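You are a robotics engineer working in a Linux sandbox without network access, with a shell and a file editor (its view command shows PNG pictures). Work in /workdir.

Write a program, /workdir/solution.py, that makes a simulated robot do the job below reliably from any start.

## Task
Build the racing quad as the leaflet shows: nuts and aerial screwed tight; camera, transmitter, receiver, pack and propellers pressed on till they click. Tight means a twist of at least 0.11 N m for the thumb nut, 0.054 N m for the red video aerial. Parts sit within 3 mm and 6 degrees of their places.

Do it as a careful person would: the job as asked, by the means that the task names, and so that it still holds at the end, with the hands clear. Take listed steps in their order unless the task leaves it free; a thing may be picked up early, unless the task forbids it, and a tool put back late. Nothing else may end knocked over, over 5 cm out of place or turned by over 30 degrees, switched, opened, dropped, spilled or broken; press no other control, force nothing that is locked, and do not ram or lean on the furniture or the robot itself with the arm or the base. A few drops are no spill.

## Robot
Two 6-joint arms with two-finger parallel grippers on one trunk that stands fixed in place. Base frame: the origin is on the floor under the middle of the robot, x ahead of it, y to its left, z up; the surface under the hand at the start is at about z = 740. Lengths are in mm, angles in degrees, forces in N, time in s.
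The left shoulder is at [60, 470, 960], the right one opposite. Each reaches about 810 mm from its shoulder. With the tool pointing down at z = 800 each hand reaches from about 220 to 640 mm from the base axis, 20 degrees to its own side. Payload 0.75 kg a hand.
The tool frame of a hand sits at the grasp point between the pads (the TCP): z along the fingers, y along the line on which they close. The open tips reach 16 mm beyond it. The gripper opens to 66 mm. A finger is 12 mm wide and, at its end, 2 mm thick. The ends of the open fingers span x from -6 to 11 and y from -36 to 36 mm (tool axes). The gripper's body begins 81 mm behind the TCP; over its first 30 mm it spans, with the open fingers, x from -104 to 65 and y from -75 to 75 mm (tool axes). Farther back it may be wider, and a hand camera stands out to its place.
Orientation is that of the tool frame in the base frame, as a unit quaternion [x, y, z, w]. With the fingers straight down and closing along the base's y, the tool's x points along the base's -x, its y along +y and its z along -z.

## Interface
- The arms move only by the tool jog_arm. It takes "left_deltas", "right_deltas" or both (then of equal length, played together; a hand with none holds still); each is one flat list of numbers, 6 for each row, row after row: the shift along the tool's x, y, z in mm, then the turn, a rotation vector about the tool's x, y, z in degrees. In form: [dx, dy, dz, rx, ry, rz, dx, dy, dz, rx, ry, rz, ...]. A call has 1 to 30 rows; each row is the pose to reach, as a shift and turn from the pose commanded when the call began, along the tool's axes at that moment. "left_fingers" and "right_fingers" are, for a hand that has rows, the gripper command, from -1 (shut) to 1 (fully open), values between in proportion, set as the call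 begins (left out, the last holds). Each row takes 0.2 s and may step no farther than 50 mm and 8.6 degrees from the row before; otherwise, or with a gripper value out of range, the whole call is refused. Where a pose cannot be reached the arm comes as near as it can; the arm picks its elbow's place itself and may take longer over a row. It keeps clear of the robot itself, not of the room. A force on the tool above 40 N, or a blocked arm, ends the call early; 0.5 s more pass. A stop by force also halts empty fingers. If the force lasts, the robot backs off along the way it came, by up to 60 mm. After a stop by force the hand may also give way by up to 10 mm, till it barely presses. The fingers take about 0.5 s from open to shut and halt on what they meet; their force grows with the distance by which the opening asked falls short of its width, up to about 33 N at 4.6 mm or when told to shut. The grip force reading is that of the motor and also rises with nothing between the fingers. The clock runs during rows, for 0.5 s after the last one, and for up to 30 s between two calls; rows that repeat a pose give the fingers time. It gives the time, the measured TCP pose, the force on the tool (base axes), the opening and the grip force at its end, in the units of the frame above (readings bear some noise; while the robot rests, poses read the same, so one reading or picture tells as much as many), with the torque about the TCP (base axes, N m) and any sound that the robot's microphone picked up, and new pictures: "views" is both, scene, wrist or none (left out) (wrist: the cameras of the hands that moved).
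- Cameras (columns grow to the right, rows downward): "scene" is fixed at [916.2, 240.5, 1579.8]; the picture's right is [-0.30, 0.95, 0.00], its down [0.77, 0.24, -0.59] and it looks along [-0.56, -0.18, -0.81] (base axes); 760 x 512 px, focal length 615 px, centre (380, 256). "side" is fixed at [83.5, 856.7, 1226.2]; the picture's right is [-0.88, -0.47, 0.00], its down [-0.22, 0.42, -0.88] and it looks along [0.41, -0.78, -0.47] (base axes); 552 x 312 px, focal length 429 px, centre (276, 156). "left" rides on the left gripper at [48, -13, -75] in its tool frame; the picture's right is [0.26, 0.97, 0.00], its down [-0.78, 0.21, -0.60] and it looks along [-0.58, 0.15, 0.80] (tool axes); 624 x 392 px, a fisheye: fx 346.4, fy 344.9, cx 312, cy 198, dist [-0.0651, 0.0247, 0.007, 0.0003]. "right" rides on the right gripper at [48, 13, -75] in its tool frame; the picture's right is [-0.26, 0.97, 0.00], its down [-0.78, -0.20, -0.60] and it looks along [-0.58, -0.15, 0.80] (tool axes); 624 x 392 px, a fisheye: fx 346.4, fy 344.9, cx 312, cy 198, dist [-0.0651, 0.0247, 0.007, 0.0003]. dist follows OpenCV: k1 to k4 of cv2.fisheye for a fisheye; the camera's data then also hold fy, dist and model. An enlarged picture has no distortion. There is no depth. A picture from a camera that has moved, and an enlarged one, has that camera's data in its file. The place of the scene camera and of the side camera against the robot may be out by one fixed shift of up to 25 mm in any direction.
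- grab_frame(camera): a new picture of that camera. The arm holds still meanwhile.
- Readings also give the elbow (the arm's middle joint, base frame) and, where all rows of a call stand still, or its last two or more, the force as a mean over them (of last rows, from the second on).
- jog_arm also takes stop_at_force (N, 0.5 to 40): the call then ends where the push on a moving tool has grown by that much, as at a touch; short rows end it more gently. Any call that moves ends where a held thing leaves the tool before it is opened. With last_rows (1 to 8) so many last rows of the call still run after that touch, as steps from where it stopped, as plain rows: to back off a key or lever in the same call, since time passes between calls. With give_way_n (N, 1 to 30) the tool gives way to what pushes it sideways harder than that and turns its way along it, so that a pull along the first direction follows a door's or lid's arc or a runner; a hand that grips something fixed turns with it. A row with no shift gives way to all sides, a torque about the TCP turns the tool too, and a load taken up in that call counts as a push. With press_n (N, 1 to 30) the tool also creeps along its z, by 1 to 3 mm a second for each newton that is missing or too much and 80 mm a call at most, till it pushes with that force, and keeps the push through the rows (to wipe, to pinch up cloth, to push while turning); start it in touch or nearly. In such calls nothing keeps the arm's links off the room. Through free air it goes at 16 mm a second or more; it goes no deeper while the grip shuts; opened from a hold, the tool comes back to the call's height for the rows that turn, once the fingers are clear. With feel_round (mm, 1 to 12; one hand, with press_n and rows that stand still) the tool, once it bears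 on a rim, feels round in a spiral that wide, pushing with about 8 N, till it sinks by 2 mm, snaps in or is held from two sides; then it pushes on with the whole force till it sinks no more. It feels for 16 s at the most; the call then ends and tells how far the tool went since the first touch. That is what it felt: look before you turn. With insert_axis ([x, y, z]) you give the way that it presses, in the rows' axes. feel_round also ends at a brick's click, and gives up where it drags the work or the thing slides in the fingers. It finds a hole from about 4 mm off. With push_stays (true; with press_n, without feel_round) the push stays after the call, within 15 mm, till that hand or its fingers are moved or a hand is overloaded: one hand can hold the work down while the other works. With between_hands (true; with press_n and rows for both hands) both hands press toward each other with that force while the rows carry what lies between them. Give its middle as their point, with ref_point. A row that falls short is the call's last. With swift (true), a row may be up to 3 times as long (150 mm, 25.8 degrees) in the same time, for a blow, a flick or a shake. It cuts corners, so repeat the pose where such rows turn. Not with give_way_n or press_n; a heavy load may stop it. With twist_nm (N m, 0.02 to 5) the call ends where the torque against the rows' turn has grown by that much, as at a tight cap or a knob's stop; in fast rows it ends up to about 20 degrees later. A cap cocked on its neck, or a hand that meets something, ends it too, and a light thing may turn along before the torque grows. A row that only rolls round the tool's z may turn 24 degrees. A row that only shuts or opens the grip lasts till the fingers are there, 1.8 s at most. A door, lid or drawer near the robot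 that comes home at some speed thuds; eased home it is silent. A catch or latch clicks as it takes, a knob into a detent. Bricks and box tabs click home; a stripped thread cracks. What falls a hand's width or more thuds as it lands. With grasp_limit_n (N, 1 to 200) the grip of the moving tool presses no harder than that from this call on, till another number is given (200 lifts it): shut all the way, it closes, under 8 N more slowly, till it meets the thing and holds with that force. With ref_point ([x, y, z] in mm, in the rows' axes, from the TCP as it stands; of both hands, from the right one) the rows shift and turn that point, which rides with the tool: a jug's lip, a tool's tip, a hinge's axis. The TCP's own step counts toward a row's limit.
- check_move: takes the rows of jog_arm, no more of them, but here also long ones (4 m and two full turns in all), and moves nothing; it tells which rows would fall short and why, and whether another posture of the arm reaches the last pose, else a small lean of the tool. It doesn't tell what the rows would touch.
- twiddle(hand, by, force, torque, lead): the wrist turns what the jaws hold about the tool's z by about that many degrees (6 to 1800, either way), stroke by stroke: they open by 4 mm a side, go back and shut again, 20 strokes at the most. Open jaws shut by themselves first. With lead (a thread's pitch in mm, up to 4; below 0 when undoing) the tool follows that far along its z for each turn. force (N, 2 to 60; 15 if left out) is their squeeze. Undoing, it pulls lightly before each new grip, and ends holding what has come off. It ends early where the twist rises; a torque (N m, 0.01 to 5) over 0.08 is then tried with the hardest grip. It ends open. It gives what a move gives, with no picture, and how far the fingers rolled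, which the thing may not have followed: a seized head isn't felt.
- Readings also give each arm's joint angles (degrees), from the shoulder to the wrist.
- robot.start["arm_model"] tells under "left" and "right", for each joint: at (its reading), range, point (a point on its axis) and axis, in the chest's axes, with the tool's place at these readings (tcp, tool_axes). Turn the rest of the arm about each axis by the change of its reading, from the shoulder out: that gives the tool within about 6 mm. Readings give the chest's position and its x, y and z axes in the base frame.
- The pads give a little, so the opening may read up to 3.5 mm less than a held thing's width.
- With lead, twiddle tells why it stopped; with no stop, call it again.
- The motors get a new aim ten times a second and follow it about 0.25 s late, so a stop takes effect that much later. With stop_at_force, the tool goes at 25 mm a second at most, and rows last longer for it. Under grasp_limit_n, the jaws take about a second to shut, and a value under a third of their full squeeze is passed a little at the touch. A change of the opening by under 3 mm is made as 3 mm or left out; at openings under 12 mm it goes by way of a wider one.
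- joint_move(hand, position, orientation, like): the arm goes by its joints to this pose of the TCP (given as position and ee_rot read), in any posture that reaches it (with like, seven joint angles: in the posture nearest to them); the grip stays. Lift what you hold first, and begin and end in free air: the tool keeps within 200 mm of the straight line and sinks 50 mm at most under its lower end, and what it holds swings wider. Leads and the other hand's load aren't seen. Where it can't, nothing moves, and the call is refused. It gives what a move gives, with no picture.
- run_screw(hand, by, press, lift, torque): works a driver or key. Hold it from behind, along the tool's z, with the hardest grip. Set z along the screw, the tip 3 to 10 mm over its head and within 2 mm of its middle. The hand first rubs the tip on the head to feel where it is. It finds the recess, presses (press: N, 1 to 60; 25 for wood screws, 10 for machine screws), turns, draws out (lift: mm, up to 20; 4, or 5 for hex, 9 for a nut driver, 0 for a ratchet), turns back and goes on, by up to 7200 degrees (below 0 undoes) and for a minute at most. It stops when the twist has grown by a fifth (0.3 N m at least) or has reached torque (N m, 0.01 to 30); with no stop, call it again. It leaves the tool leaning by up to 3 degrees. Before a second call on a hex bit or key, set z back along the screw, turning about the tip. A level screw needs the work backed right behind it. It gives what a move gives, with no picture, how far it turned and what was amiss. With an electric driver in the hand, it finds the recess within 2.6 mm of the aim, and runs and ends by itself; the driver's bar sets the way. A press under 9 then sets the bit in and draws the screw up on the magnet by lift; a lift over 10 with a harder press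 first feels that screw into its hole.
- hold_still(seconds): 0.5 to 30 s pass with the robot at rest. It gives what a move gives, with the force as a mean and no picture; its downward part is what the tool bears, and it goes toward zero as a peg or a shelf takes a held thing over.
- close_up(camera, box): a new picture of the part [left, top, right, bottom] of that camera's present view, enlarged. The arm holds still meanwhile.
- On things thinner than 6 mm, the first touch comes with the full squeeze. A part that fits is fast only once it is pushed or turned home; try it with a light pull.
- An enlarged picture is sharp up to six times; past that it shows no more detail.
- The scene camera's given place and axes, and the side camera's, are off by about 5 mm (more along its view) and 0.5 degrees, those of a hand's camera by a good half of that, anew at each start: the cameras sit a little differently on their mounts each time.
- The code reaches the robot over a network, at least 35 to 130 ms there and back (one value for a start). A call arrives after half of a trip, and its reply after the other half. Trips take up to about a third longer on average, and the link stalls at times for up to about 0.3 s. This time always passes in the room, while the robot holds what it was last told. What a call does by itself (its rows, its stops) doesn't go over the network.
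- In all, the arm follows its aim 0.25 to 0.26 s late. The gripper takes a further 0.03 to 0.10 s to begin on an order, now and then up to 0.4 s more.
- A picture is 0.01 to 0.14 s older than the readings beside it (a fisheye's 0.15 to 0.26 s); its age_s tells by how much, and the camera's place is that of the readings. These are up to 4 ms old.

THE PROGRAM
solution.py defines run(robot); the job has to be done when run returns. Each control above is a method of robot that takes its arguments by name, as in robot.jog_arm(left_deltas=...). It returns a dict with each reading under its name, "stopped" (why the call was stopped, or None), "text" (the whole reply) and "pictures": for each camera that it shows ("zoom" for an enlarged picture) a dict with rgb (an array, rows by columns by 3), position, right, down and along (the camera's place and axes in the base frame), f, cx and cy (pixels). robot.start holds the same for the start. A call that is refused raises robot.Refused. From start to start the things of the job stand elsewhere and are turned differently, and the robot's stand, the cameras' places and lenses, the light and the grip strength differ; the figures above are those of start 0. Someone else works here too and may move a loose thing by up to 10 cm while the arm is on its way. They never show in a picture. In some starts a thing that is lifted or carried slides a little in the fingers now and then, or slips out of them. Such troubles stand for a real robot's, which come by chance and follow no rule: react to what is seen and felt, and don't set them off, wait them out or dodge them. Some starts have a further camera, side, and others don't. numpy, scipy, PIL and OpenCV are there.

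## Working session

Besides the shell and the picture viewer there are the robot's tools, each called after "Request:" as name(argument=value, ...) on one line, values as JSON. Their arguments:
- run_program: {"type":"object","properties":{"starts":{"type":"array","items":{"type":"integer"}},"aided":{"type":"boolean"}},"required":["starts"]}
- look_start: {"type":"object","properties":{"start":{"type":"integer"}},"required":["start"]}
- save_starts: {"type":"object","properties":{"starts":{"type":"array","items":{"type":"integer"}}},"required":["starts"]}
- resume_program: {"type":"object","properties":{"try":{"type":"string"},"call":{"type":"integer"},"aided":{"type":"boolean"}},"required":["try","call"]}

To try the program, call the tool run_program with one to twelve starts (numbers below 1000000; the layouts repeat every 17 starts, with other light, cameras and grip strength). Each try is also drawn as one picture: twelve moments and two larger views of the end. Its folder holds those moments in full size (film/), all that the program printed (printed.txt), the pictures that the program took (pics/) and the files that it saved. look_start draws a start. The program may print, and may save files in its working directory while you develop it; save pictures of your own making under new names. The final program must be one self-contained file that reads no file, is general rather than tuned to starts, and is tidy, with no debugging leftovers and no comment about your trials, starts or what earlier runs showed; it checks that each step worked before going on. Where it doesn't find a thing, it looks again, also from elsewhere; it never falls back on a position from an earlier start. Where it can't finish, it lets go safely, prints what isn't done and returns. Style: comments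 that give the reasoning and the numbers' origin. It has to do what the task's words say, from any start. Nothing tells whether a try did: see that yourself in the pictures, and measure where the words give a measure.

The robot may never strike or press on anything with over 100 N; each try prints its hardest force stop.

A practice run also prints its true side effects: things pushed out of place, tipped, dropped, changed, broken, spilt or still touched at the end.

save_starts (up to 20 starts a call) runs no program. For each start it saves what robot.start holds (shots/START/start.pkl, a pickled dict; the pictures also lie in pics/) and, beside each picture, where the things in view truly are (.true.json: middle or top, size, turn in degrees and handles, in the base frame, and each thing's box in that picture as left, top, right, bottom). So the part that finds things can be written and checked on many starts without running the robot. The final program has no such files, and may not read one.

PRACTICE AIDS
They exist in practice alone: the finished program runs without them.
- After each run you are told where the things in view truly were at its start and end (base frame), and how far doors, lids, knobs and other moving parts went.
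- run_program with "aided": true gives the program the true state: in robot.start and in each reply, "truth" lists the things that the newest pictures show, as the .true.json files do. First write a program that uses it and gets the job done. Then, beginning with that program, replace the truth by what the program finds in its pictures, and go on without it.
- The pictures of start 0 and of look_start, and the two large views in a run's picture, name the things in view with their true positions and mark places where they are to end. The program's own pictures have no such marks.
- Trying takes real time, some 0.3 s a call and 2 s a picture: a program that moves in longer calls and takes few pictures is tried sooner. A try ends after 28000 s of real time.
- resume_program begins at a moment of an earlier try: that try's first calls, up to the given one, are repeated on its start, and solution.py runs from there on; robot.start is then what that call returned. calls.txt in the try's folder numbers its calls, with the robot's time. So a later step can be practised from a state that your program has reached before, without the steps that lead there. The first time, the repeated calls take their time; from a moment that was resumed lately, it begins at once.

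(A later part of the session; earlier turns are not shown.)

```bash
cd /workdir; cat src/mm_fix.py src/n_build.py
```

```text
# ============================================================================
# Screwing, and pushing home with the fingertips.
# ============================================================================
# Where the pads take hold (height and width), the twist to reach, and the squeeze while it runs and at the end.
# The twists are about twice those asked for.  The pads hold 1.7 times the squeeze at the rim, so the
# first squeeze slips before it does harm, and the second a little beyond that twist.
Thread = collections.namedtuple("Thread", "height width twist running tightening")
THREADS = {NUT: Thread(8.6, 13.8, 0.19, 15, 27), AERIAL: Thread(63, 18, 0.11, 13, 15)}
LEAD = 0.7 / 360                        # mm a degree, on both threads
TIPS = np.array([(x, y, 16.0) for x in FINGER_CUTS[0][1:3] for y in (-1, 1)])
# A point on each part's top to push on; pushing on the aerial seats the transmitter under it.
CROWNS = {CAMERA: (-4, 0, 24), TRANSMITTER: (-6.5, 0, 16.5), AERIAL: (0, 0, 74.1), RECEIVER: (0, 0, 13),
          PACK: (0, 0, 26), PURPLE: (0, 0, 8.9), GREEN: (0, 0, 8.9)}


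class Fixer(Hands):
    """Makes parts fast that stand on their seats."""

    def stroke(self, thing, centre):
        """The arm, the first pose and the degrees of the longest clockwise stroke round an upright axis.

        The far threads are out of reach with the fingers straight down.  There the hand leans,
        and the whole arm carries it round the axis.
        """
        leans, turns = np.arange(-45, 46, 5), np.arange(0, -360, -5)
        R = spin(2, turns) @ spin(1, leans)[:, None] @ DOWN
        # Upright, the part is held on the last joint's very axis, so that no other joint has to move.
        pads = PAD * Z + 2 * X * (leans != 0)[:, None, None]
        links = pose(R, centre - (R @ pads[..., None])[..., 0]).reshape(-1, 4, 4)
        relief, choices = self.bench.relief(thing), []
        for arm in self.arms:
            tools = links @ arm.calibration.flange
            cost = awkwardness(arm, tools)
            free = cost < 9
            free[free] = np.isfinite(relief.crowding(tools[free], np.full(free.sum(), THREADS[thing.kind].width), 2))
            runs = np.cumprod([np.roll(free.reshape(R.shape[:2]), -k, 1) for k in range(67)], 0).sum(0)
            worth = (5 * runs * (1 + (leans == 0))[:, None] - 1.5 * np.abs(leans)[:, None]).ravel() - 1.5 * np.where(free, cost, np.inf)
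            best = worth.argmax()
            choices.append((worth[best] - 15 * (arm in self.parked), arm, tools[best], 5 * (runs.ravel()[best] - 1)))
        return max(choices, key=lambda choice: choice[0])[1:]

    def screw(self, thing, seat, height):
        """Turn a part that stands so high on its thread, stroke by stroke.  True once it is tight."""
        thread = THREADS[thing.kind]
        centre = apply(seat.host.T, seat.at[:3, 3]) + thread.height * Z
        arm, tool, stroke = self.stroke(thing, centre)
        pad, opening, upright = apply(inv(tool), centre), thread.width + 8, -tool[2, 2]
        note(what='stroke', side=arm.side, lean=angle(tool[:3, 2], -Z), degrees=stroke)
        if stroke < 30 or not self.travel(arm, arm.above(shift(0, 0, height) @ tool, pad), opening):
            return False
        self.snap(arm, centre, 60, seat.host)
        left, tight, twists, mend = height / LEAD, False, [0.0], np.zeros(6)

        def arc(first, last, left):
            """Joint angles every 6 degrees at most, sinking with the thread; 'left' degrees remain at the first."""
            turns = np.linspace(first, last, int(abs(last - first) / 6.01) + 2)
            heights = LEAD * np.maximum(left - np.maximum(turns - first, 0), 0)
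            R = spin(2, -turns)
            return arm.joints(pose(R, centre + heights[:, None] * Z - R @ centre) @ tool, tool)

        while left > -720 and not tight:
            start = shift(0, 0, LEAD * max(left, 0)) @ tool
            miss = apply(arm.tool, pad) - apply(start, pad)
            if (norm(miss[:2]) > 1.6 or abs(miss[2]) > 2.2) and not arm.settle(start, pad, 0.7, 3):
                break
            # Near the end it goes in short steps and reads the twist after each: slipping pads would drag the quad.
            careful = left < 200 or twists[-1] > 0.6 * thread.twist
            arm.fingers(0, grasp_limit_n=thread.tightening if careful else thread.running)
            turned, arm.held_width = 0, thread.width
            while turned < stroke and self.holding(arm) and not tight:
                step = min(15 if careful else left - 150, stroke - turned)
                arm.swing(arc(turned, turned + step, left), pad, 4)
                turned, left = turned + step, left - step
                twists.append(arm.twist / upright)
                tight = careful and (np.mean(twists[-2:]) > thread.twist and min(twists[-2:]) > 0.7 * thread.twist
                                     or np.mean(twists[-5:]) > 0.8 * thread.twist)
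                note(what='turn', left=left, step=step, twist=twists[-1], width=arm.width, force=arm.force, miss=miss,
                     off=apply(arm.tool, pad) - centre - LEAD * max(left, 0) * Z)
                if not careful or arm.reply["stopped"]:
                    break
            gripped = self.holding(arm) and not arm.reply["stopped"]
            arm.fingers(opening)
            if tight or not gripped:
                break
            back = arc(turned, 0, left)
            arm.swing(back, pad, 0, mend)
            mend += 0.5 * np.clip(back[-1] - arm.q, -0.6, 0.6) * (np.abs(back[-1] - back[0]) > 0.5)
        arm.fingers(opening, grasp_limit_n=200)
        arm.rise(40)
        thing.T = shift(0, 0, LEAD * max(left, 0)) @ seat.nearest(thing.T)
        return bool(tight)

    def fasten(self, thing, seat):
        """Screw a part down, and look whether it is down.  False if it has come off its thread."""
        height = seat.rests
        for _ in range(3):
            tight = self.screw(thing, seat, height)
            counted = seat.misses(thing.T, seat.nearest(thing.T))[0, 2]
            there = self.check(thing, seat)
            height = seat.misses(thing.T, seat.nearest(thing.T))[0, 2]
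            seat.done = tight and (there and height < 1.3 or counted < 0.5)
            if seat.done or not there:
                return seat.done or tight
            height = float(np.clip(height, 0, seat.rests))
        return True

    def push(self, thing, attempt):
        """Press on a part's top with the shut fingers; each attempt holds the hand a little otherwise."""
        point = apply(thing.T, CROWNS[thing.kind])
        if thing.kind is AERIAL:
            point += 1.5 * unit((thing.seat.host.centre - point) * (1, 1, 0))
        turn, lean, roll = (a.ravel() for a in np.meshgrid(
            np.arange(0, 360, 20), (0, 12, 22, 32, 42), np.arange(0, 360, 30)))
        R = spin(2, turn) @ spin(1, lean) @ spin(2, roll) @ DOWN
        shares = np.exp(-(R[:, 2] @ TIPS.T) / 0.5)
        touch = shares @ TIPS / shares.sum(1, keepdims=True)
        tools = pose(R, point - (R @ touch[..., None])[..., 0])
        costs = np.array([awkwardness(arm, tools) + 0.5 * (arm in self.parked) for arm in self.arms])
        near = np.nonzero(costs.min(0) < costs.min() + 5)[0]
        costs = costs[:, near] + self.bench.relief().crowding(shift(0, 0, 2.5) @ tools[near], np.zeros(len(near)), 0) \
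            + 0.3 * attempt * np.random.default_rng(attempt).random(len(near))
        if not np.isfinite(costs).any():
            return
        a, k = np.unravel_index(costs.argmin(), costs.shape)
        arm, hover, touch = self.arms[a], shift(0, 0, 4) @ tools[near[k]], touch[near[k]]
        if self.travel(arm, arm.above(hover, touch), 22):
            self.snap(arm, point, 70, thing)
            arm.fingers(0)
            if arm.settle(hover, touch, 0.8, 3):
                arm.creep((point - apply(arm.tool, touch) - Z) * Z)
                self.press(arm, touch)
            arm.rise(30)

    @property
    def clicks(self):
        return sum(arm.clicks for arm in self.arms)

    def latch(self, seat, due):
        """Push parts home till as many clips hold as should; first this seat's part, then those around it.

        The aerial is a long lever on the transmitter, whose clip mostly lets go while the aerial is screwed on.
        """
        clipped = [thing for thing in self.bench.things if thing.seat and thing.kind in CROWNS]
        clipped = [thing for thing in clipped if thing.seat is not seat
                   and not any(other.seat.host is thing for other in clipped)]
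        clipped.sort(key=lambda thing: norm(thing.centre - seat.part.centre))
        own = [seat.part] * (6 if seat.kind is AERIAL else 3 if seat.way == "click" else 0)
        for attempt, thing in enumerate(own + clipped * (seat.way != "click")):
            if self.clicks >= due:
                break
            self.push(thing, attempt)
            note(what='push', clicks=self.clicks, due=due)
        return self.clicks >= due


# ============================================================================
# The leaflet's steps.
# ============================================================================
def corners(x, y):
    return [(0, 0, 0)] + [(sx * x, sy * y, 0) for sx, sy in SIGNS]


class Builder(Fixer):
    """Takes the steps in their order, and gets each part to its seat by whatever legs it needs."""

    def seats(self):
        """The seats in the leaflet's order; a host is mounted before the parts that go on it."""
        base = Seat(BASE, None, EYE, "lay", 0)
        base.part = self.bench.base
        arms = [Seat(MOTOR_ARM, base, pose(rot(Z, heading((sx, sy))), (sx * STACK, sy * STACK, 0)), "lay", 27,
                     keys=[(0, 0, 0), (18.5, 0, 0)]) for sx, sy in SIGNS]
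        top = Seat(TOP, base, shift(0, 0, POST_TOP), "lay", 12, keys=corners(POST_X, POST_Y))
        video = Seat(TRANSMITTER, base, shift(TAIL_SEAT, 0, 0), "click", 7, 1, corners(11, 12))
        return [
            *arms,
            Seat(CONTROLLER, base, shift(0, 0, 5), "lay", 22, keys=corners(STACK, STACK)),
            Seat(FLIGHT, base, shift(0, 0, 14), "lay", 13, keys=corners(STACK, STACK)),
            video,
            Seat(CAMERA, base, shift(NOSE_SEAT, 0, 0), "click", 6, 1, corners(9.5, 9.5)),
            top,
            *(Seat(NUT, top, shift(sx * POST_X, sy * POST_Y, 3), "screw", 9, 4.5) for sx, sy in SIGNS),
            Seat(RECEIVER, top, shift(-50, 0, 3), "click", 5, 1.5, corners(4, 4)),
            Seat(PACK, top, shift(4, 0, 3), "click", 9, 1.5, corners(24, 17)),
            Seat(AERIAL, video, shift(SOCKET, 0, 20), "screw", 7, 2.8),
            *(Seat(PURPLE if sx == sy else GREEN, arm, shift(MOTOR, 0, 22.1), "click", 8.1, 2)
              for (sx, sy), arm in zip(SIGNS, arms))]

    def drop_off(self, arm):
        """Get rid of a part that cannot go where it was meant to, or note that it has slipped out."""
        thing = arm.held
        if self.holding(arm):
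            arm.rise(20)
            thing.T = arm.tool @ arm.in_hand
            spots = free_spots(self.bench, thing, self.arms, False)
            tools = spots @ inv(arm.in_hand)
            costs = awkwardness(arm, tools) + np.linalg.norm(tools[:, :3, 3] - arm.tool[:3, 3], axis=1) / 200 \
                + self.bench.relief(thing).crowding(shift(0, 0, 3) @ tools, np.full(len(tools), arm.held_width), 1)
            if np.isfinite(costs).any() and self.set_down(arm, tools[costs.argmin()]):
                return
        thing.T = arm.tool @ arm.in_hand
        self.bench.lose(thing)
        arm.held = None
        arm.fingers(OPEN)
        arm.rise(30)

    def locate(self, thing):
        """Make sure where a loose part is, searching for it if need be."""
        for _ in range(3):
            if thing.T is None and not self.search(thing):
                return False
            if self.inspect(thing):
                return True
        return False

    def carry(self, thing, seat):
        """One leg of a part's way.  True if it has arrived, False if it is part of the way, None after a mishap."""
        leg = plan(self.bench, self.arms, thing, seat)
        print(thing.kind.name, bool(seat), leg and (leg.arm.side, round(float(leg.cost), 1), leg.direct), self.arms[0].robot.n)
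        if not leg or not self.pick(thing, leg):
            return None
        arm, grip = leg.arm, thing.kind.grips.tools[leg.grip]
        if self.mount(arm, seat, leg.goal) if seat and leg.direct else self.set_down(arm, leg.goal @ grip):
            return leg.direct
        if self.holding(arm):
            thing.failed.append(grip)
        self.drop_off(arm)
        return None

    def confirm(self, thing, seat, clicked):
        """Make sure that a part is on its seat, screwing it down if it is of that kind."""
        if seat.way == "screw":
            return self.fasten(thing, seat)
        seat.done = clicked or self.check(thing, seat)
        return seat.done

    def bring(self, thing, seat=None):
        """Take a part to a seat, or with no seat to a place aside."""
        troubles, unseen = 0, 0
        for leg in range(20):
            if troubles > 7 or unseen > 2:
                break
            if seat:
                self.uncover(thing, unseen)
                if troubles or seat.host.kind is not BASE and not leg:
                    self.sight(seat)
            if not self.locate(thing):
                unseen += 1
                continue
            # A part that slipped out over its seat may have fallen into place.
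            clicks = self.clicks
            arrived = seat and seat.holds(thing.T) or self.carry(thing, seat)
            if arrived and (not seat or self.confirm(thing, seat, seat.way == "click" and self.clicks > clicks)):
                if seat:
                    thing.seat, seat.part = seat, thing
                return True
            troubles += arrived is not False
        return False

    def clear_site(self, seats):
        """Move the loose parts that lie where a motor arm is to go, or too near it to be picked up later."""
        bench = self.bench
        site = bench.footprint([Thing(MOTOR_ARM, seat.goals()[0]) for seat in seats])
        for thing in bench.loose():
            if site.maps[16].take(Relief.cells(apply(thing.T, thing.shape.edge_points))).max() > 0:
                self.bring(thing)

    def uncover(self, thing, sought):
        """Move what lies on a part.  One that is nowhere to be seen may be under the top plate."""
        bench = self.bench
        for other in sorted(bench.loose(), key=lambda other: -other.shape.radius):
            if other is thing or other.kind not in (TOP, PACK, MOTOR_ARM, CONTROLLER, FLIGHT):
                continue
            if thing.T is None:
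                covers = other.kind is TOP and (sought or thing.fresh and other.T[2, 2] < 0.9995)
            else:
                over = Relief(bench.heights([other])).maps[2]
                points = apply(thing.T, thing.shape.face_points)
                covers = (over.take(Relief.cells(points)) > points[:, 2].max()).mean() > 0.12
            if covers:
                place = other.T
                if self.bring(other) and thing.T is None:
                    thing.last = place
                return

    def choose(self, seat):
        """Of the loose parts of the seat's kind, the one that is easiest to bring."""
        parts = [thing for thing in self.bench.things if thing.kind is seat.kind and not thing.seat]
        seen = [thing for thing in parts if thing.T is not None]
        if len(seen) < 2:
            return (seen or parts)[0]
        legs = [plan(self.bench, self.arms, thing, seat) for thing in seen]
        return seen[int(np.argmin([leg.cost if leg else np.inf for leg in legs]))]

    def fill(self, seat):
        """Do one seat.  False if its part is not on it, so that nothing more can be built on."""
        due = self.clicks + (seat.way == "click")
        if not self.bring(self.choose(seat), seat):
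            return False
        seat.done = self.latch(seat, due) and seat.done
        return True
```

```bash
cd /workdir; cat src/j_bench.py src/k_plan.py
```

```text
# ============================================================================
# What lies on the bench, and how much room it leaves a hand.
# ============================================================================
MAT_HALF = np.array([150.0, 390.0])     # the jig is in the middle of the mat
LEAFLET = 172.0                         # this far behind the jig's middle it rises, leaning away at 45 degrees


class Thing:
    """A part: its pose (None while it is not known) and, once it is mounted, its seat."""

    def __init__(self, kind, T=None):
        self.kind, self.shape, self.T, self.seat = kind, kind.shape, T, None
        self.last = shift(0, 0, -999)   # where it was when it went missing
        self.fresh = True               # it still lies where it was first seen
        self.failed = []                # grips that did not work

    @property
    def centre(self):
        return apply(self.T, self.shape.centre)


def skin(solids, step):
    """Points about a step apart all over the sides of four-sided solids."""
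    points = []
    for solid in solids:
        for face in solid.faces:
            a, b, c, d = solid.vertices[list(face)]
            u, v = (np.linspace(0, 1, int(max(norm(p), norm(q)) / step) + 2)[:, None]
                    for p, q in ((b - a, c - d), (d - a, c - b)))
            points.append(((1 - v[:, None]) * (a + u * (b - a)) + v[:, None] * (d + u * (c - d))).reshape(-1, 3))
    return np.unique(np.concatenate(points).round(1), axis=0)


FINGER_SKIN = np.r_[skin(FINGERS[1].solids[:1], 5.5), skin(FINGERS[1].solids[1:], 11)]
BODY_SKIN = skin([Solid("black", rect(*box[:4]), *box[4:]) for box in BODY_BOXES], 22)
SLACK = 5.0                             # each open finger stands this far off the part


class Relief:
    """The height of everything, on a 1 mm grid, with its outlines grown by several margins."""

    LOW, HIGH = np.array([0, -660]), np.array([900, 660])
    MARGINS = (2, 4, 7, 16)

    def __init__(self, heights):
        self.maps = {}
        for k in range(1, self.MARGINS[-1] + 1):
            heights = cv2.dilate(heights, cv2.getStructuringElement(cv2.MORPH_CROSS if k % 2 else cv2.MORPH_RECT, (3, 3)))
            if k in self.MARGINS:
                self.maps[k] = heights

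    @classmethod
    def cells(cls, points):
        size = cls.HIGH - cls.LOW
        x, y = (np.clip(points[..., k] + (0.5 - cls.LOW[k]), 0, size[k] - 1).astype(np.int32) for k in (0, 1))
        return x * size[1] + y

    def over(self, points, margin):
        """The least height of each set of points over the relief."""
        return (points[..., 2] - self.maps[margin].take(self.cells(points))).min(-1)

    def finger_room(self, tools, openings, margins=(2,)):
        """The least height of the fingers over the relief, for each pose and each margin."""
        local = FINGER_SKIN + np.minimum(openings, OPEN)[:, None, None] / 2 * Y
        local = np.concatenate([local, local * (1, -1, 1)], 1).astype(np.float32)
        points = local @ np.swapaxes(tools[:, :3, :3], 1, 2).astype(np.float32) + tools[:, None, :3, 3].astype(np.float32)
        cells = self.cells(points)
        return [(points[..., 2] - self.maps[margin].take(cells)).min(-1) for margin in margins]

    def crowding(self, tools, widths, least):
        """A cost for each pose of a hand round so wide a part; infinite without room for the least slack."""
        cost = np.full(len(tools), np.inf)
        body = apply(tools.astype(np.float32), BODY_SKIN)
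        free = np.nonzero(self.over(body, 7) > 3)[0]
        tight = self.finger_room(tools[free], widths[free] + 2 * least)[0]
        free, tight = free[tight > 0.8], tight[tight > 0.8]
        wide = np.array(self.finger_room(tools[free], widths[free] + 2 * SLACK, self.MARGINS[:3]))
        cost[free] = 0.6 * np.maximum(2 - tight, 0) + (1.5, 1, 0.4) @ (wide < 0.5) \
            + 0.1 * np.clip(12 - self.over(body[free], 16), 0, 12)
        return cost

    def opening(self, tool, width, least):
        """How wide to open round a part: by the full slack if there is room."""
        openings = np.minimum(width + 2 * np.linspace(SLACK, least, 4), OPEN)
        clear = self.finger_room(np.array([tool] * 4), openings)[0] > 0.5
        return float(openings[clear.argmax() if clear.any() else -1])

    def passes(self, tools, width, load=None):
        """For each pose, whether a hand and the points that it carries are well clear of everything."""
        fingers = FINGER_SKIN + width / 2 * Y
        points = np.r_[BODY_SKIN, fingers, fingers * (1, -1, 1), np.zeros((0, 3)) if load is None else load]
        return self.over(apply(tools, points), 16) > 14


class Bench:
    """The base plate in its jig, the parts, and the fixed things around them."""

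    def __init__(self, middle, base=None):
        self.base = Thing(BASE, base)
        self.things = [Thing(kind) for kind in KIT]
        self.middle = np.array(middle)
        places = np.dstack(np.meshgrid(*map(np.arange, Relief.LOW, Relief.HIGH), indexing="ij"))
        x, y = np.moveaxis(places, -1, 0)
        self.ground = np.where(self.on_mat(places), MAT, TABLE).astype(np.float32)
        behind = (x > self.middle[0] + LEAFLET) & (np.abs(y - self.middle[1]) < 220)
        self.ground[behind] += x[behind] - self.middle[0] - LEAFLET + 5
        # The robot's own platform, and the column of each arm.
        self.ground[x < 165] = 865
        self.ground[np.hypot(x - 60, np.abs(y) - 470) < 105] = 1000
        self.bare = self.on_mat(places)
        self.strange = np.zeros_like(self.bare)

    def on_mat(self, points):
        return (np.abs(points[..., :2] - self.middle) < MAT_HALF).all(-1)

    @property
    def box(self):
        """Where parts may lie: from the table's near edge to the leaflet, and 80 mm past the mat's ends."""
        return self.middle - (215, MAT_HALF[1] + 80), self.middle + (LEAFLET, MAT_HALF[1] + 80)

    def known(self, *but):
        return [thing for thing in [self.base] + self.things if thing.T is not None and thing not in but]

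    def loose(self):
        return [thing for thing in self.things if thing.T is not None and not thing.seat]

    def lose(self, thing):
        thing.last, thing.T, thing.seat, thing.fresh = thing.T, None, None, False

    def move(self, thing, T):
        """Give a thing a new pose, and take along what is mounted on it."""
        for other in self.things:
            if other.seat and other.seat.host is thing:
                self.move(other, T @ inv(thing.T) @ other.T)
        thing.T = T

    def others(self, *but):
        return [(thing.shape, thing.T) for thing in self.known(*but)]

    def heights(self, things):
        heights = np.where(self.strange, np.maximum(self.ground, MAT + 12), self.ground)
        for thing in things:
            points = apply(thing.T, np.r_[thing.shape.face_points, thing.shape.edge_points])
            np.maximum.at(heights.reshape(-1), Relief.cells(points), points[:, 2])
        return heights

    def footprint(self, things):
        """How far these things stand out from the ground."""
        return Relief(self.heights(things) - self.heights([]))

    def relief(self, *but):
        return Relief(self.heights(self.known(*but)))

    def rested(self, kind, T, within):
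        """The pose laid flat on the mat or the table, if no corner has to move more than so much for it."""
        corners = apply(T, kind.shape.vertices)
        flat = kind.settled(T, MAT if self.on_mat(apply(T, kind.balance)) else TABLE)
        return flat if np.linalg.norm(apply(flat, kind.shape.vertices) - corners, axis=1).max() < within else T

    def vacate(self, thing):
        """A part has left its place: the mat is bare there, unless the part stood on a rest or a pin."""
        under = self.footprint([thing])
        if thing.kind is AERIAL and thing.fresh or thing.T[2, 2] > 0.998 and thing.T[2, 3] > MAT + 5 and thing.fresh:
            self.ground[under.maps[2] > 0] = thing.T[2, 3] + (0 if thing.kind in (MOTOR_ARM, TOP) else 10)
        else:
            self.bare |= (under.maps[16] > 0) & (self.ground == MAT)
        thing.fresh = False

    def note_clutter(self, pictures):
        """Whatever is seen on the mat and is no part is a rest or a pin, up to 12 mm high."""
        volume = Volume(pictures, *self.box, self.on_mat, self.others(), MAT + 12)
        back = np.c_[np.eye(2)[::-1], Relief.LOW - volume.low[:2]] / volume.STEP[0]
        bare, seen, wood = (cv2.warpAffine(
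            volume.level(z, channel)[1], back, self.ground.shape[::-1], flags=cv2.INTER_LINEAR | cv2.WARP_INVERSE_MAP)
            for z, channel in ((MAT, -2), (MAT, -1), (MAT + 7, HUES.index("wood"))))
        inner = cv2.erode(self.bare.astype(np.uint8), np.ones((17, 17), np.uint8)) > 0
        parts = self.footprint(self.known())
        self.ground[inner & (wood > 0.5) & (parts.maps[2] == 0)] = MAT + 8
        self.strange = inner & (seen > 0.6) & (bare < 0.55 * seen) & (parts.maps[16] == 0)
        self.bare &= bare > 0.45

    def explain(self, thing):
        """A part that is found late may be what was taken for clutter."""
        self.strange &= self.footprint([thing]).maps[16] == 0


# ============================================================================
# Planning.  A part often cannot go to its seat in one grip: it lies on its
# side, or only the other arm reaches the seat.  So the cheapest chain of grips
# is sought, with the part set down on bare mat in between.
# ============================================================================
Plan = collections.namedtuple("Plan", "cost arm grip start goal direct")
RELAY = 3.0                             # the cost of one more setting down


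def awkwardness(arm, tools):
    """A cost for each pose of the tool; infinite where the arm cannot be there, and 40 mm higher."""
    q = arm.calibration.joints(tools, 0)
    room = np.minimum(leeway(q), leeway(arm.calibration.joints(shift(0, 0, 40) @ tools, 0)) + 2)
    lean = np.degrees(np.arccos(np.clip(-tools[..., 2, 2], -1, 1)))
    dip = np.degrees(np.arccos(np.clip(-(tools[..., :3, :3] @ arm.mount[:3, 2])[..., 2], -1, 1)))
    # A nearly straight elbow or wrist moves coarsely, and a camera that looks along the bench sees little.
    cost = (lean / 40) ** 2 + (dip / 70) ** 4 + (np.maximum(36 - q[..., 2] + CRANK, 0) / 12) ** 2 \
        + (np.maximum(35 - q[..., 4], 0) / 15) ** 2 + (np.maximum(15 - room, 0) / 12) ** 2
    return np.where(room > 4, cost, np.inf)


def grip_costs(arms, kind, poses, relief, slack=3.0):
    """The cost of each grip (last index) for each arm (middle index) on a part in each of these poses."""
    grips = kind.grips
    costs = np.full((len(poses), len(arms), len(grips.tools)), np.inf)
    down = np.einsum("ki,gij->kgj", poses[:, 2, :3], grips.tools[:, :3, :3])
    usable = (down[..., 2] < -0.6) & (np.abs(down[..., 1]) < 0.45) & np.isfinite(grips.costs)
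    k, g = np.nonzero(usable)
    tools = poses[k] @ grips.tools[g]
    each = np.stack([awkwardness(arm, tools) for arm in arms], 1) + (grips.costs[g] + 5 * down[k, g, 1] ** 2)[:, None]
    reached = np.nonzero(np.isfinite(each).any(1))[0]
    for part in np.array_split(reached, len(reached) // 300 + 1):
        each[part] += relief.crowding(tools[part], grips.widths[g[part]], slack)[:, None]
    costs[k, :, g] = each
    return costs


def free_spots(bench, thing, arms, aside):
    """Poses on bare mat in which to set a part down: for each turn, the best for both arms and for either.

    A part that is to stay 'aside' keeps out of the square that the finished quad fills.
    """
    kind, poses = thing.kind, []
    free = bench.bare & (bench.heights(bench.known(thing)) <= MAT)
    if aside:
        free[:, np.abs(np.arange(Relief.LOW[1], Relief.HIGH[1]) - bench.middle[1]) < 135] = False
    room = cv2.distanceTransform(cv2.morphologyEx(free.astype(np.uint8), cv2.MORPH_OPEN, np.ones((5, 5), np.uint8)),
                                 cv2.DIST_L2, 3)
    places = np.stack(np.meshgrid(*(m + np.arange(-h, h, 12) for m, h in zip(bench.middle, MAT_HALF)), [MAT]), -1)
    places = places.reshape(-1, 3)
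    far = np.array([np.linalg.norm(places - arm.shoulder, axis=1) for arm in arms])
    wishes = [np.maximum(far.max(0), 540)] + [np.abs(d - 480) + 0.3 * far.max(0) for d in far]
    # Set down upright, or lying as it does, or on a flat side.
    rests = [rest for rest in kind.rests if rest[2, 2] > 0.99 or kind is not AERIAL and (
        np.abs(rest[2, :3]).max() > 0.98 and rest[2, 2] > -0.5 or kind.tilt_between(rest[2, :3], thing.T[2, :3]) < 20)]
    for rest in rests:
        for turn in range(0, 360, 20) if kind.turns or rest[2, 2] < 0.99 else (0,):
            T = pose(rot(Z, turn)) @ rest
            least = room.take(Relief.cells(places[:, None] + apply(T, kind.shape.edge_points[:60]))).min(1)
            for wish, count in zip(wishes, (3, 1, 1)):
                worth = np.where(least > 9, 3 * np.minimum(least, 35) - wish, -np.inf)
                for _ in range(count):
                    best = worth.argmax()
                    if np.isfinite(worth[best]):
                        poses.append(shift(places[best]) @ T)
                        worth[np.linalg.norm(places - places[best], axis=1) < 90] = -np.inf
    return np.reshape(poses, (-1, 4, 4))


def first_grips(arms, thing, relief):
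    """The poses that a lying part may have once the fingers have shut on it, and the grips' costs for each.

    Fingers that close askew turn a loose part into line with them: about the vertical
    if it has the room, and a tall part also about a level axis.
    """
    kind, T = thing.kind, thing.T
    turns = [(Z, a) for a in ((0,) if kind in (NUT, AERIAL, PURPLE, GREEN) else (0, -14, 14, -28, 28))]
    tips = [(X, 0)] + [(axis, a) for axis in T[:3, :3].T if abs(axis[2]) < 0.5 for a in (-20, 20)] * (kind is PACK)
    centre, points = apply(T, kind.balance), kind.shape.edge_points[:300]
    least = min(relief.over(apply(T, points), 2), 0) - 1
    turns = [turn for turn in turns if relief.over(apply(about(centre, rot(*turn)) @ T, points), 2) > least]
    starts = np.array([about(centre, rot(*turn) @ rot(*tip)) @ T for turn in turns for tip in tips])
    extras = np.array([(turn[1] ** 2 + tip[1] ** 2) / 100 for turn in turns for tip in tips])
    return starts, grip_costs(arms, kind, starts, relief) + extras[:, None, None]


def plan(bench, arms, thing, seat=None, without=()):
    """The first leg of the cheapest way to a seat, or with none to a place aside."""
    kind, relief = thing.kind, bench.relief(thing, *without)
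    grips = kind.grips
    starts, firsts = first_grips(arms, thing, relief)
    first = firsts.min(0)
    for tool in thing.failed:
        first += 2.5 * (np.abs(grips.tools[:, :3, :3] - tool[:3, :3]).max((1, 2)) < 0.25)
    aside = seat is None
    goals = free_spots(bench, thing, arms, True) if aside else seat.goals()
    last = grip_costs(arms, kind, goals, relief, 3.0 if aside else 0.5)
    if not np.isfinite(first).any() or not np.isfinite(last).any():
        return None
    # The grip at the seat counts most, since that is where precision is needed.
    last *= 1 if aside else 1.5
    ahead = last.min(0)
    if (first + ahead).min() < first.min() + ahead.min() + RELAY:
        spots = np.zeros((0, 4, 4))
    else:
        spots = free_spots(bench, thing, arms, False)
    take = grip_costs(arms, kind, spots, relief)
    # Let go up to 20 degrees short of lying flat, a part drops the rest of the way.
    shorts = [(grips.rolled(k), 0.5 * k * k) for k in ((-2, -1, 0, 1, 2) if kind is not AERIAL else (0,))]
    leave = np.min([take[..., index] + cost for index, cost in shorts], 0)
    via = np.full((len(spots) + 1, *ahead.shape), np.inf)
    for _ in range(3):
        via[:-1] = leave + RELAY + (take + np.minimum(ahead, via.min(0))).min((1, 2))[:, None, None]
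    total = first + np.minimum(ahead, via.min(0))
    if not np.isfinite(total).any():
        return None
    a, g = np.unravel_index(total.argmin(), total.shape)
    start = starts[firsts[:, a, g].argmin()]
    if ahead[a, g] <= via[:, a, g].min():
        return Plan(total[a, g], arms[a], g, start, goals[last[:, a, g].argmin()], True)
    k = via[:, a, g].argmin()
    index = min(shorts, key=lambda short: take[k, a, short[0][g]] + short[1])[0]
    return Plan(total[a, g], arms[a], g, start, spots[k] @ grips.tools[index[g]] @ inv(grips.tools[g]), False)
```

```bash
cd /workdir; cat src/l_look.py; cat src/c_models.py
```

```text
# ============================================================================
# Getting about and looking: the survey, close looks, and the search for what
# is not where it was.
# ============================================================================
DOWN = np.diag([-1.0, 1, -1])           # the fingers down, the camera on the side away from the robot
# For each picture of an arm's survey: its aim from the mat's middle (y to the arm's own side),
# its distance, and how far it looks aside from the shoulder's line and off the vertical.
SURVEY = [(-150, 380, 290, -10, 22), (-30, 320, 300, 50, 32), (100, 380, 300, 10, 25), (100, 190, 310, 20, 28),
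          (-30, 230, 290, -50, 30), (-150, 190, 290, 25, 22), (-150, 0, 300, -15, 25), (-30, 90, 300, 35, 32),
          (90, 10, 320, 0, 30)]


def mat_in_scene(data):
    """Roughly the middle of the mat: where a rectangle of its size is bluer than the wood around."""
    picture = Picture(data, pose(np.array([data[k] for k in ("right", "down", "along")]).T, data["position"]))
    places = np.dstack(np.meshgrid(np.arange(160, 820, 4.0), np.arange(-680, 680, 4.0), [MAT], indexing="ij"))
    pixels = picture.project(places)[0]
    red, green, blue = np.moveaxis(lookup(picture.rgb.astype(np.float32), pixels), -1, 0)
    seen = (picture.inside(pixels) & (green > 70)).astype(np.float32)
    tint = np.clip((blue - red) / (green + 20), -0.4, 0.1) * seen
    inner, outer = (np.array([cv2.boxFilter(layer, -1, tuple(int(n) for n in (MAT_HALF[::-1] + rim) / 2), normalize=False)
                              for layer in (tint, seen)]) for rim in (0, 36))
    contrast = inner[0] / (inner[1] + 50) - (outer - inner)[0] / ((outer - inner)[1] + 50)
    contrast[(np.abs(places[..., :2] - (480, 0)) > (110, 200)).any(-1)] = -np.inf
    return places.reshape(-1, 3)[contrast.argmax(), :2]


def widened(covariance, lever):
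    """The covariance of a pose anew for a point so far away."""
    return carry(lever) @ covariance @ carry(lever).T


class Lookout:
    """Both arms and the bench: it moves the hands about and keeps track of the parts."""

    def __init__(self, robot):
        self.arms = [Arm(robot, "left"), Arm(robot, "right")]
        self.bench = Bench(mat_in_scene(robot.start["pictures"]["scene"]))
        self.parked = set()

    # ---------------------------------------------------------------- travel
    def park(self, arm):
        """Up and back beside its own shoulder, where the other arm never comes."""
        if arm not in self.parked:
            self._go(arm, arm.joints(pose(DOWN, (300, 430 * arm.sign, 1040))), 0)
            self.parked.add(arm)

    def travel(self, arm, goal, opening=None):
        if leeway(goal) < -1:
            return False
        for other in self.arms:
            if other is not arm:
                self.park(other)
        self.parked.discard(arm)
        return self._go(arm, goal, 3, opening)

    def _go(self, arm, goal, rest, opening=None):
        """By the joints, and as low as is safe: straight up at both ends, then the shoulder raised if need be."""
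        relief = self.bench.relief(arm.held)
        load = apply(arm.in_hand, arm.held.shape.edge_points[:150]) if arm.held else None
        width = max(arm.width, opening or 0)

        def lift(q):
            ways = [arm.joints(shift(0, 0, height) @ arm.tool_at(q)) for height in (15, 30, 45, 60)]
            ways = np.array([q] + [way for way in ways if leeway(way) > 0])
            clear = relief.passes(arm.calibration.tool(ways), width, load)
            return list(ways[:clear.argmax() + 1 if clear.any() else None])

        up, down = lift(arm.q), lift(goal)[::-1]
        for raised in (0, 2, 4, 6, 9, 12, 16, 20):
            across = np.linspace(up[-1], down[0], 30) - raised * np.eye(6)[1]
            if relief.passes(arm.calibration.tool(across), width, load).all():
                break
        options = {} if opening is None else {arm.side + "_fingers": 2 * opening / OPEN - 1}
        return arm.follow(up[1:] + [across[0], across[-1]] + down, 26 if arm.held else 38, rest, **options)

    def viewpoint(self, arm, target, distance, wish=None, earlier=()):
        """Joint angles for a picture of the target: along the wish, or else unlike the earlier pictures."""
        ray = unit((-0.42, 0.13 * arm.sign, 0.9))       # it passes well clear of the open fingers
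        turn, dip, roll = (a.ravel() for a in np.meshgrid(
            np.arange(0, 360, 15), (20, 26, 32, 39, 47, 55), np.arange(-135, 181, 45)))
        R = spin(2, turn) @ spin(1, -dip) @ spin(2, roll) @ DOWN @ align(ray, Z)
        tools = pose(R, target - R @ (arm.mount[:3, 3] + distance * ray))
        q = arm.calibration.joints(tools, 0)
        cost = np.abs(q - arm.q).max(1) / 90 + (np.maximum(15 - leeway(q), 0) / 10) ** 2
        if wish is None:
            # Straight down, the lamps glare in the parts' tops.
            cost += ((dip - 30) / 16) ** 2
            for picture in earlier:
                apart = np.degrees(np.arccos(np.clip(R @ ray @ unit(target - picture.camera[:3, 3]), -1, 1)))
                cost += (np.maximum(45 - apart, 0) / 14) ** 2
        else:
            cost += 150 * (1 - R @ ray @ wish) + np.abs(roll) / 90
        order = np.argsort(np.where(leeway(q) > 5, cost, np.inf))[:min(200, (leeway(q) > 5).sum())]
        order = order[self.bench.relief().passes(tools[order], OPEN)] if len(order) else order
        return arm.joints(tools[order[0]]) if len(order) else None

    # ------------------------------------------------------------ calibration
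    def measure_fingers(self, arm):
        """The camera sits a little off its given place; the fingers in its picture tell by how much."""
        arm.fingers(22)
        arm.send([arm.aim] * 3)
        picture = arm.zoom(apply(arm.tool, (0, 0, 5)), 55)
        picture.camera, picture.blockers = EYE, []
        pair = Shape([s for side in (-1, 1) for s in finger(side, arm.width).solids[:2]], 1)
        only = pair.edge_points[:, 2] > -20
        found = fit(pair, inv(arm.mount), [picture], belief(0.4, 2.5), 5, most=1000, only=only)
        if found.edges > 0.4:
            arm.calibration.mount = inv(found.T)
        return found.edges > 0.4

    def survey(self, arm):
        """Pictures of this arm's half of the bench."""
        pictures = []
        for x, y, distance, aside, dip in SURVEY:
            target = np.r_[self.bench.middle + (x, y * arm.sign), MAT]
            wish = rot(Z, heading(target - arm.shoulder) + aside * arm.sign) @ rot(Y, -dip) @ -Z
            q = self.viewpoint(arm, target, distance, wish)
            if q is not None and self.travel(arm, q, OPEN):
                pictures.append(arm.zoom())
        return pictures

    def calibrate(self, arm, pictures):
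        """Learn the arm's errors from the grid in its first pictures, and give these their true cameras."""
        calibration = arm.calibration
        for round_ in range(3):
            fixes = []
            for picture in pictures:
                picture.camera = calibration.tool(picture.q) @ arm.mount
                grid = Grid(picture)
                prior = np.linalg.inv(calibration.doubt(picture.q)) / (4 if round_ == 1 else 1)
                found = grid.usable and (grid.track(picture.camera, prior) if round_ else grid.search(picture.camera))
                if found:
                    fixes.append((picture.q, found[0], np.linalg.inv(found[1] + belief(30, 100))))
                    picture.camera = found[0]
            if len(fixes) < 4:
                return False
            calibration.fixes = fixes
            calibration.learn(3) if round_ else calibration.begin()
        return True

    def begin(self):
        """Calibrate both arms, tie them together by the base plate, and find the parts."""
        pictures, bench = [], self.bench
        for arm in self.arms:
            mine = []
            for attempt in range(3):
                for x in (-20, 70):
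                    q = self.viewpoint(arm, np.r_[bench.middle + (x, 150 * arm.sign), MAT], 260)
                    if attempt or q is None or self.travel(arm, q) and self.measure_fingers(arm):
                        break
                mine += self.survey(arm)
                wide = 70 + 60 * attempt
                found = self.calibrate(arm, mine) and find_all(
                    [BASE], mine, bench.middle - (wide + 60, wide), bench.middle + (wide + 60, wide), bench.on_mat, [])
                if found:
                    break
            else:
                return False
            base = found[0][1].T
            if bench.base.T is None:
                self.bench = bench = Bench(base[:2, 3], base)
            # The grid leaves each arm's world in doubt by whole squares.
            step = np.r_[PITCH * np.round((bench.base.T - base)[:2, 3] / PITCH), 0]
            arm.calibration.shoulder = arm.calibration.shoulder + step
            for picture in mine:
                picture.camera = shift(step) @ picture.camera
            pictures += mine
        self.recognise(pictures, *bench.box)
        if len(bench.loose()) < len(KIT):
            pictures = self.sweep() + pictures[::2]
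            self.recognise(pictures, *bench.box)
        bench.note_clutter(pictures)
        return True

    # ---------------------------------------------------------------- looking
    def snap(self, arm, target=None, radius=70.0, host=None, free=True):
        """A picture whose camera is placed by the grid, and then by the edges of a thing whose pose is known.

        'Free' pictures, taken with the hand touching nothing, also better the calibration.
        """
        picture = arm.zoom(target, radius)
        doubt = arm.calibration.doubt(arm.q) * (2 if free else 9)
        grid = Grid(picture, self.bench.on_mat)
        found = grid.usable and grid.track(picture.camera, np.linalg.inv(doubt))
        if found:
            picture.camera, information = found
            doubt = np.linalg.inv(information + np.linalg.inv(doubt))
            if free:
                arm.calibration.fixes.append((arm.q, picture.camera, np.linalg.inv(information + belief(30, 100))))
                arm.calibration.learn(1)
        if host:
            held = [(arm.held.shape, picture.camera @ inv(arm.mount) @ arm.in_hand)] if arm.held else []
            others = nearby(host.shape, host.T, self.bench.others(host, arm.held)) + held
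            doubt = widened(doubt, host.centre - picture.camera[:3, 3]) + np.linalg.inv(belief(0.3, 0.4))
            picture.host = fit(host.shape, host.T, [picture], np.linalg.inv(doubt), 2.5, others, 900)
            if picture.host.edges > 0.35:
                picture.camera = host.T @ inv(picture.host.T) @ picture.camera
        arm.truly(picture.camera)
        return picture

    def nearest(self, point):
        """The arm for a look at a point: the nearer one, or the one that is out if it is nearly as near."""
        def effort(arm):
            return max(norm(point - arm.shoulder), 660) - 30 * (arm not in self.parked)

        return min((arm for arm in self.arms if not arm.held), key=effort)

    def look(self, target, radius, count, distance, earlier=(), arm=None, host=None):
        """So many pictures of a place, from different sides."""
        arm, pictures = arm or self.nearest(target), []
        for _ in range(count):
            for farther in (0, 40, 90):
                q = self.viewpoint(arm, target, distance + farther, earlier=[*earlier, *pictures])
                if q is not None:
                    break
            if q is not None and self.travel(arm, q, OPEN):
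                pictures.append(self.snap(arm, target, radius, host))
        return pictures

    def recognise(self, pictures, low, high):
        """Check the loose parts that these pictures show within a box, and find those that are missing."""
        bench = self.bench
        for thing in bench.loose():
            points = apply(thing.T, thing.shape.face_points[:30])
            if (low < thing.centre[:2]).all() and (thing.centre[:2] < high).all() \
                    and sum(picture.shows(points).mean() for picture in pictures) > 1.5 \
                    and not best_fit(thing.kind, [thing.T], pictures, bench.others(thing)):
                bench.lose(thing)
        missing = [thing for thing in bench.things if thing.T is None]
        for kind, found in find_all([thing.kind for thing in missing], pictures, low, high, bench.on_mat, bench.others()):
            thing = min((thing for thing in missing if thing.kind is kind and thing.T is None),
                        key=lambda thing: norm((thing.last - found.T)[:3, 3]))
            thing.T = bench.rested(kind, found.T, 3.5)
            bench.explain(thing)

    def inspect(self, thing, arm=None):
        """Measure a loose part from near by.  False if it is not there."""
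        kind, pictures = thing.kind, []
        radius = max(thing.shape.radius + 20, 55)
        for count in (3 if kind.aliases[3:] else 2, 2):
            pictures += self.look(thing.centre, radius, count, max(165, 2.4 * radius), pictures, arm)
            others = self.bench.others(thing)
            found = pictures and best_fit(kind, [thing.T], pictures, others, True)
            if not found:
                found = pictures and find_all([kind], pictures, thing.centre[:2] - 70, thing.centre[:2] + 70,
                                              self.bench.on_mat, others)
                found = found and found[0][1]
            if found and found.quality > 0.5:
                break
        if not found:
            self.bench.lose(thing)
            return False
        found = fit(thing.shape, found.T, pictures, belief(3, 1.5), 1.5, nearby(thing.shape, found.T, others), 900)
        thing.T = self.bench.rested(kind, found.T, 1.2)
        return True

    def search(self, thing):
        """Look for a part round its last place, on top of other things too, and then all over the bench."""
        bench, kind = self.bench, thing.kind
        low, high = bench.box
        last = apply(thing.last, thing.shape.centre)
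        if last[2] > 0:
            pictures = []
            for dx, dy in ((0, 0), (-55, -55), (-55, 55), (55, 55), (55, -55)):
                target = np.r_[np.clip(last[:2] + (dx, dy), low + 50, high - 60), MAT]
                pictures += self.look(target, 200, 1, 250, pictures[-2:])
            self.recognise(pictures, np.maximum(last[:2] - 150, low), np.minimum(last[:2] + 150, high))
            if thing.T is None:
                pictures += self.look(np.r_[last[:2], MAT + 25], 110, 3, 190)
                found = find_fallen(kind, thing.last, pictures, bench.on_mat, bench.others())
                note(what='fallen', q=found and found.quality, T=found and found.T)
                thing.T = found and found.T
        if thing.T is None:
            self.recognise(self.sweep(), low, high)
        return thing.T is not None

    def sweep(self):
        """Pictures of the whole bench, nearer than those of the survey."""
        pictures = []
        for arm in sorted(self.arms, key=lambda arm: arm in self.parked):
            for x, y in itertools.product((-150, -20, 100), (390, 280, 170, 50)):
                target = np.r_[self.bench.middle + (x, (440 - y if x == -20 else y) * arm.sign), MAT]
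                pictures += self.look(target, 200, 1, 250, pictures[-2:], arm)
        return pictures


# ============================================================================
# The kit, measured from close pictures against the mat's 20 mm grid.  Each part
# is drawn as it sits in the finished quad: x to the tail, z up, z = 0 its foot.
# ============================================================================
UNDER = pose(rot(X, 180))
STACK, PEG = 15.25, 28.35               # the tall and the short pins, on the diagonals
POST_X, POST_Y, POST_TOP = 54.2, 21.0, 29.0
NOSE_SEAT, TAIL_SEAT = -67.3, 72.3
MOTOR, SOCKET = 95.0, 4.5               # the motor along its arm, the socket on the transmitter


def pin(radius, low, high, x=0.0, y=0.0):
    """A steel pin with a chamfered tip."""
    return [rod("steel", radius, low, high - 2.2, x, y),
            rod("steel", radius, high - 2.2, high, x, y, top=radius - 1)]


def base_plate():
    """The base plate in its wooden jig; z = 0 is the plate's top."""
    items = [Solid("carbon", rect(-82.5, 88.5, -27.1, 27.1, 5), -3, 0),
             Solid("carbon", rect(-35.2, 35.2, -35.2, 35.2, 5), -3, 0), Mark("any", disc(6.9), 0)]
    for s in (-1, 1):
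        items += [Mark("any", rect(s * 36.2, s * 48.2, -6.9, 6.9, 3), 0),
                  Solid("wood", rect(-10, 10, s * 35.7, s * 43.7), -9, 0)]
    items += [Solid("wood", rect(x, x + 8, -12, 12), -9, 0) for x in (-91, 89)]
    for sx, sy in SIGNS:
        items += pin(1.85, 0, 27, sx * STACK, sy * STACK) + pin(1.85, 0, 9, sx * PEG, sy * PEG)
        x, y = sx * POST_X, sy * POST_Y
        items += [rod("red", 3, 0, POST_TOP, x, y)] + pin(2, POST_TOP, 41, x, y)
        for middle, a, b, high in ((NOSE_SEAT, 10, 10, 6), (TAIL_SEAT, 11.35, 12.35, 7)):
            x, y = middle + sx * a, sy * b
            items += [Solid("orange", rect(x, x + sx * 2.4, y - sy * 4.4, y + sy * 2.4), 0, high),
                      Solid("orange", rect(x - sx * 4.4, x + sx * 2.4, y, y + sy * 2.4), 0, high)]
    return Shape(items, 1.5)


def motor_arm():
    """x runs from the inner hole to the motor; the foot under the motor reaches the mat."""
    return Shape([
        Solid("white", rect(-7.5, MOTOR, -6.55, 6.55, 2), 0, 5, side="pale"),
        rod("white", 14, 0, 5, MOTOR, side="pale"),
        Solid("black", rect(28.7, 84, -1.7, 1.7), 5, 6.5),
        Solid("black", rect(44.8, 54.6, -6.8, 6.8), -0.3, 6.6),
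        rod("orange", 7, -9, 0, MOTOR, top=9), rod("black", 11, 5, 8, MOTOR),
        rod("steel", 12.05, 8, 17.4, MOTOR), rod("red", 12.05, 17.4, 22.1, MOTOR), *pin(1.5, 22.1, 30.2, MOTOR)
    ] + [Mark("black", disc(2.15, hole), z, at) for hole in (0, 18.5) for z, at in ((5, EYE), (0, UNDER))])


def grommets():
    return [item for sx, sy in SIGNS for item in (
        rod("black", 3.95, 0, 9, sx * STACK, sy * STACK), Mark("black", disc(2.15, sx * STACK, sy * STACK), 9))]


def speed_controller():
    return Shape(grommets() + [
        Solid("green", rect(-21, 21, -21, 21, 3), 3.6, 5.1), Solid("pale", rect(-8.7, 8.7, -21, 21), 5.1, 8.5),
        Solid("yellow", rect(19, 33, -8, 8), 0.7, 8.5, bevel=0.6)])


def flight_controller():
    arrow = [(-18.5, 0), (-12, -6), (-12, -2.2), (-5.5, -2.2), (-5.5, 2.2), (-12, 2.2), (-12, 6)]
    return Shape(grommets() + [
        Solid("blue", rect(-21, 21, -21, 21, 3), 3.6, 5.1), Solid("black", rect(-2, 10, -6, 6), 5.1, 6),
        Mark("white", arrow, 5.1)
    ] + [Solid("white", rect(-8, 8, s * 15, s * 21.1), 0.5, 8.6, side="pale") for s in (-1, 1)])


def nose_camera():
    return Shape([Solid("red", rect(-9.5, 9.5, -9.5, 9.5), 0, 24, bevel=1.1),
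                  rod("black", 6.6, 9.5, 18.4, at=pose(rot(Y, -90), (0, 0, 15)), bevel=0.5)], 0.8)


def transmitter():
    return Shape([
        Solid("steel", rect(-11.1, 11.1, -12, 12), 0, 13.9, bevel=0.5),
        Solid("gold", disc(4.3, SOCKET, 0, 6), 13.9, 17.8), rod("gold", 2.9, 17.8, 25.4, SOCKET),
        rod("gold", 2.9, 25.4, 27, SOCKET, top=1.9)
    ] + [Solid("steel", rect(-10, -3.4, y - 0.7, y + 0.7), 13.9, 16.5, faint=True)
         for y in (-10.3, -6.5, -2.2, 2.2, 6.5, 10.3)], 0.8)


def top_plate():
    return Shape([
        Solid("white", rect(-63.2, 62.2, -28.1, 28.1, 5), 0, 3, side="pale"),
        Solid("orange", rect(-54, -46, -4, 4), 3, 8, bevel=0.6), Mark("any", rect(44.2, 56, -7.9, 7.9, 3), 3)
    ] + [Solid("orange", rect(x, x + 2.5, -9.2, 9.2), 3, 9, bevel=0.6) for x in (-34.2, 39.7)]
        + [Solid("orange", rect(-20, 28, s * 17.6, s * 20.6), 3, 11.9, bevel=0.6) for s in (-1, 1)]
        + [Mark("any", disc(2.25, sx * POST_X, sy * POST_Y), z, at) for sx, sy in SIGNS
           for z, at in ((3, EYE), (0, UNDER))], 1.5)


def thumb_nut():
    """Its flat ends mirror the lamps, so they may have any colour, and its flutes the pale mat."""
    return Shape([rod("any", 6.9, 0, 11.05, side="brass"), Mark("any", disc(2.25), 11.05),
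                  Mark("any", disc(2.25), 0, UNDER)], 0.6)


def race_pack():
    return Shape([
        Solid("yellow", rect(-35, 35, -17, 17), 0, 26, bevel=2.2),
        Solid("black", rect(35, 45, -6.9, 6.9), 14, 22, bevel=0.6)
    ] + [Mark("black", rect(s * 21, s * 26.8, -15, 15), 26) for s in (-1, 1)], 1.3)


def receiver():
    return Shape([Solid("white", rect(-11, 11, -11, 11), 0, 9, bevel=1, side="pale"),
                  Solid("cream", rect(-10, 10, -10, 10), 9, 13, bevel=0.4, side="pale"),
                  Mark("pale", disc(6), 13)], 0.8)


def aerial():
    return Shape([rod("gold", 5.9, 0, 12.7), rod("gold", 5.9, 12.7, 14.2, top=4.8),
                  rod("black", 2.3, 14.2, 55), rod("red", 9, 55, 71), rod("red", 9, 71, 74.1, top=6)], 1)


def propeller(colour, pitch):
    """The blades lie along y; each is near enough a flat leaf, pitched about its length."""
    leaf = np.array([(3.2, 6), (6.6, 21), (6.8, 31), (4.6, 43.5), (1.2, 51.3)])
    leaf = np.r_[leaf, leaf[::-1] * (-1, 1)]
    blades = [Solid(colour, leaf, -0.2, 0.2, at=pose(rot(Z, a) @ rot(Y, pitch), (0, 0, 4.5))) for a in (0, 180)]
    return Shape([rod(colour, 6.4, 0, 8.9), Mark("black", disc(1.7), 8.9)] + blades, 1)


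# The hand, measured by the other hand's camera.  Cuts through the finger on the
# tool's +y side, its tip in the plane y = 0: z, then the ranges of x and of y.
FINGER_CUTS = [(16, -2.3, 7.3, -0.3, 1.05), (-22, -17.9, 14.6, 4, 18), (-32, -22.5, 18, 5, 22),
               (-44, -28, 27, 6.5, 25), (-70, -26, 24, 7, 25)]
# The rail, the small camera, the motor, the housing behind it and the wrist: ranges of x, y and z.
BODY_BOXES = [(-24, 32, -77, 77, -98, -68), (30, 68, -27, 27, -90, -64), (-42, 28, -28, 28, -132, -90),
              (-108, -40, -28, 28, -138, -88), (-38, 38, -38, 38, -225, -130)]


def finger(side, opening=0.0):
    def cut(row):
        return rect(row[1], row[2], side * (row[3] + opening / 2), side * (row[4] + opening / 2))

    return Shape([Solid("black", cut(b), b[0], a[0], cut(a)) for a, b in zip(FINGER_CUTS, FINGER_CUTS[1:])], 1)
```

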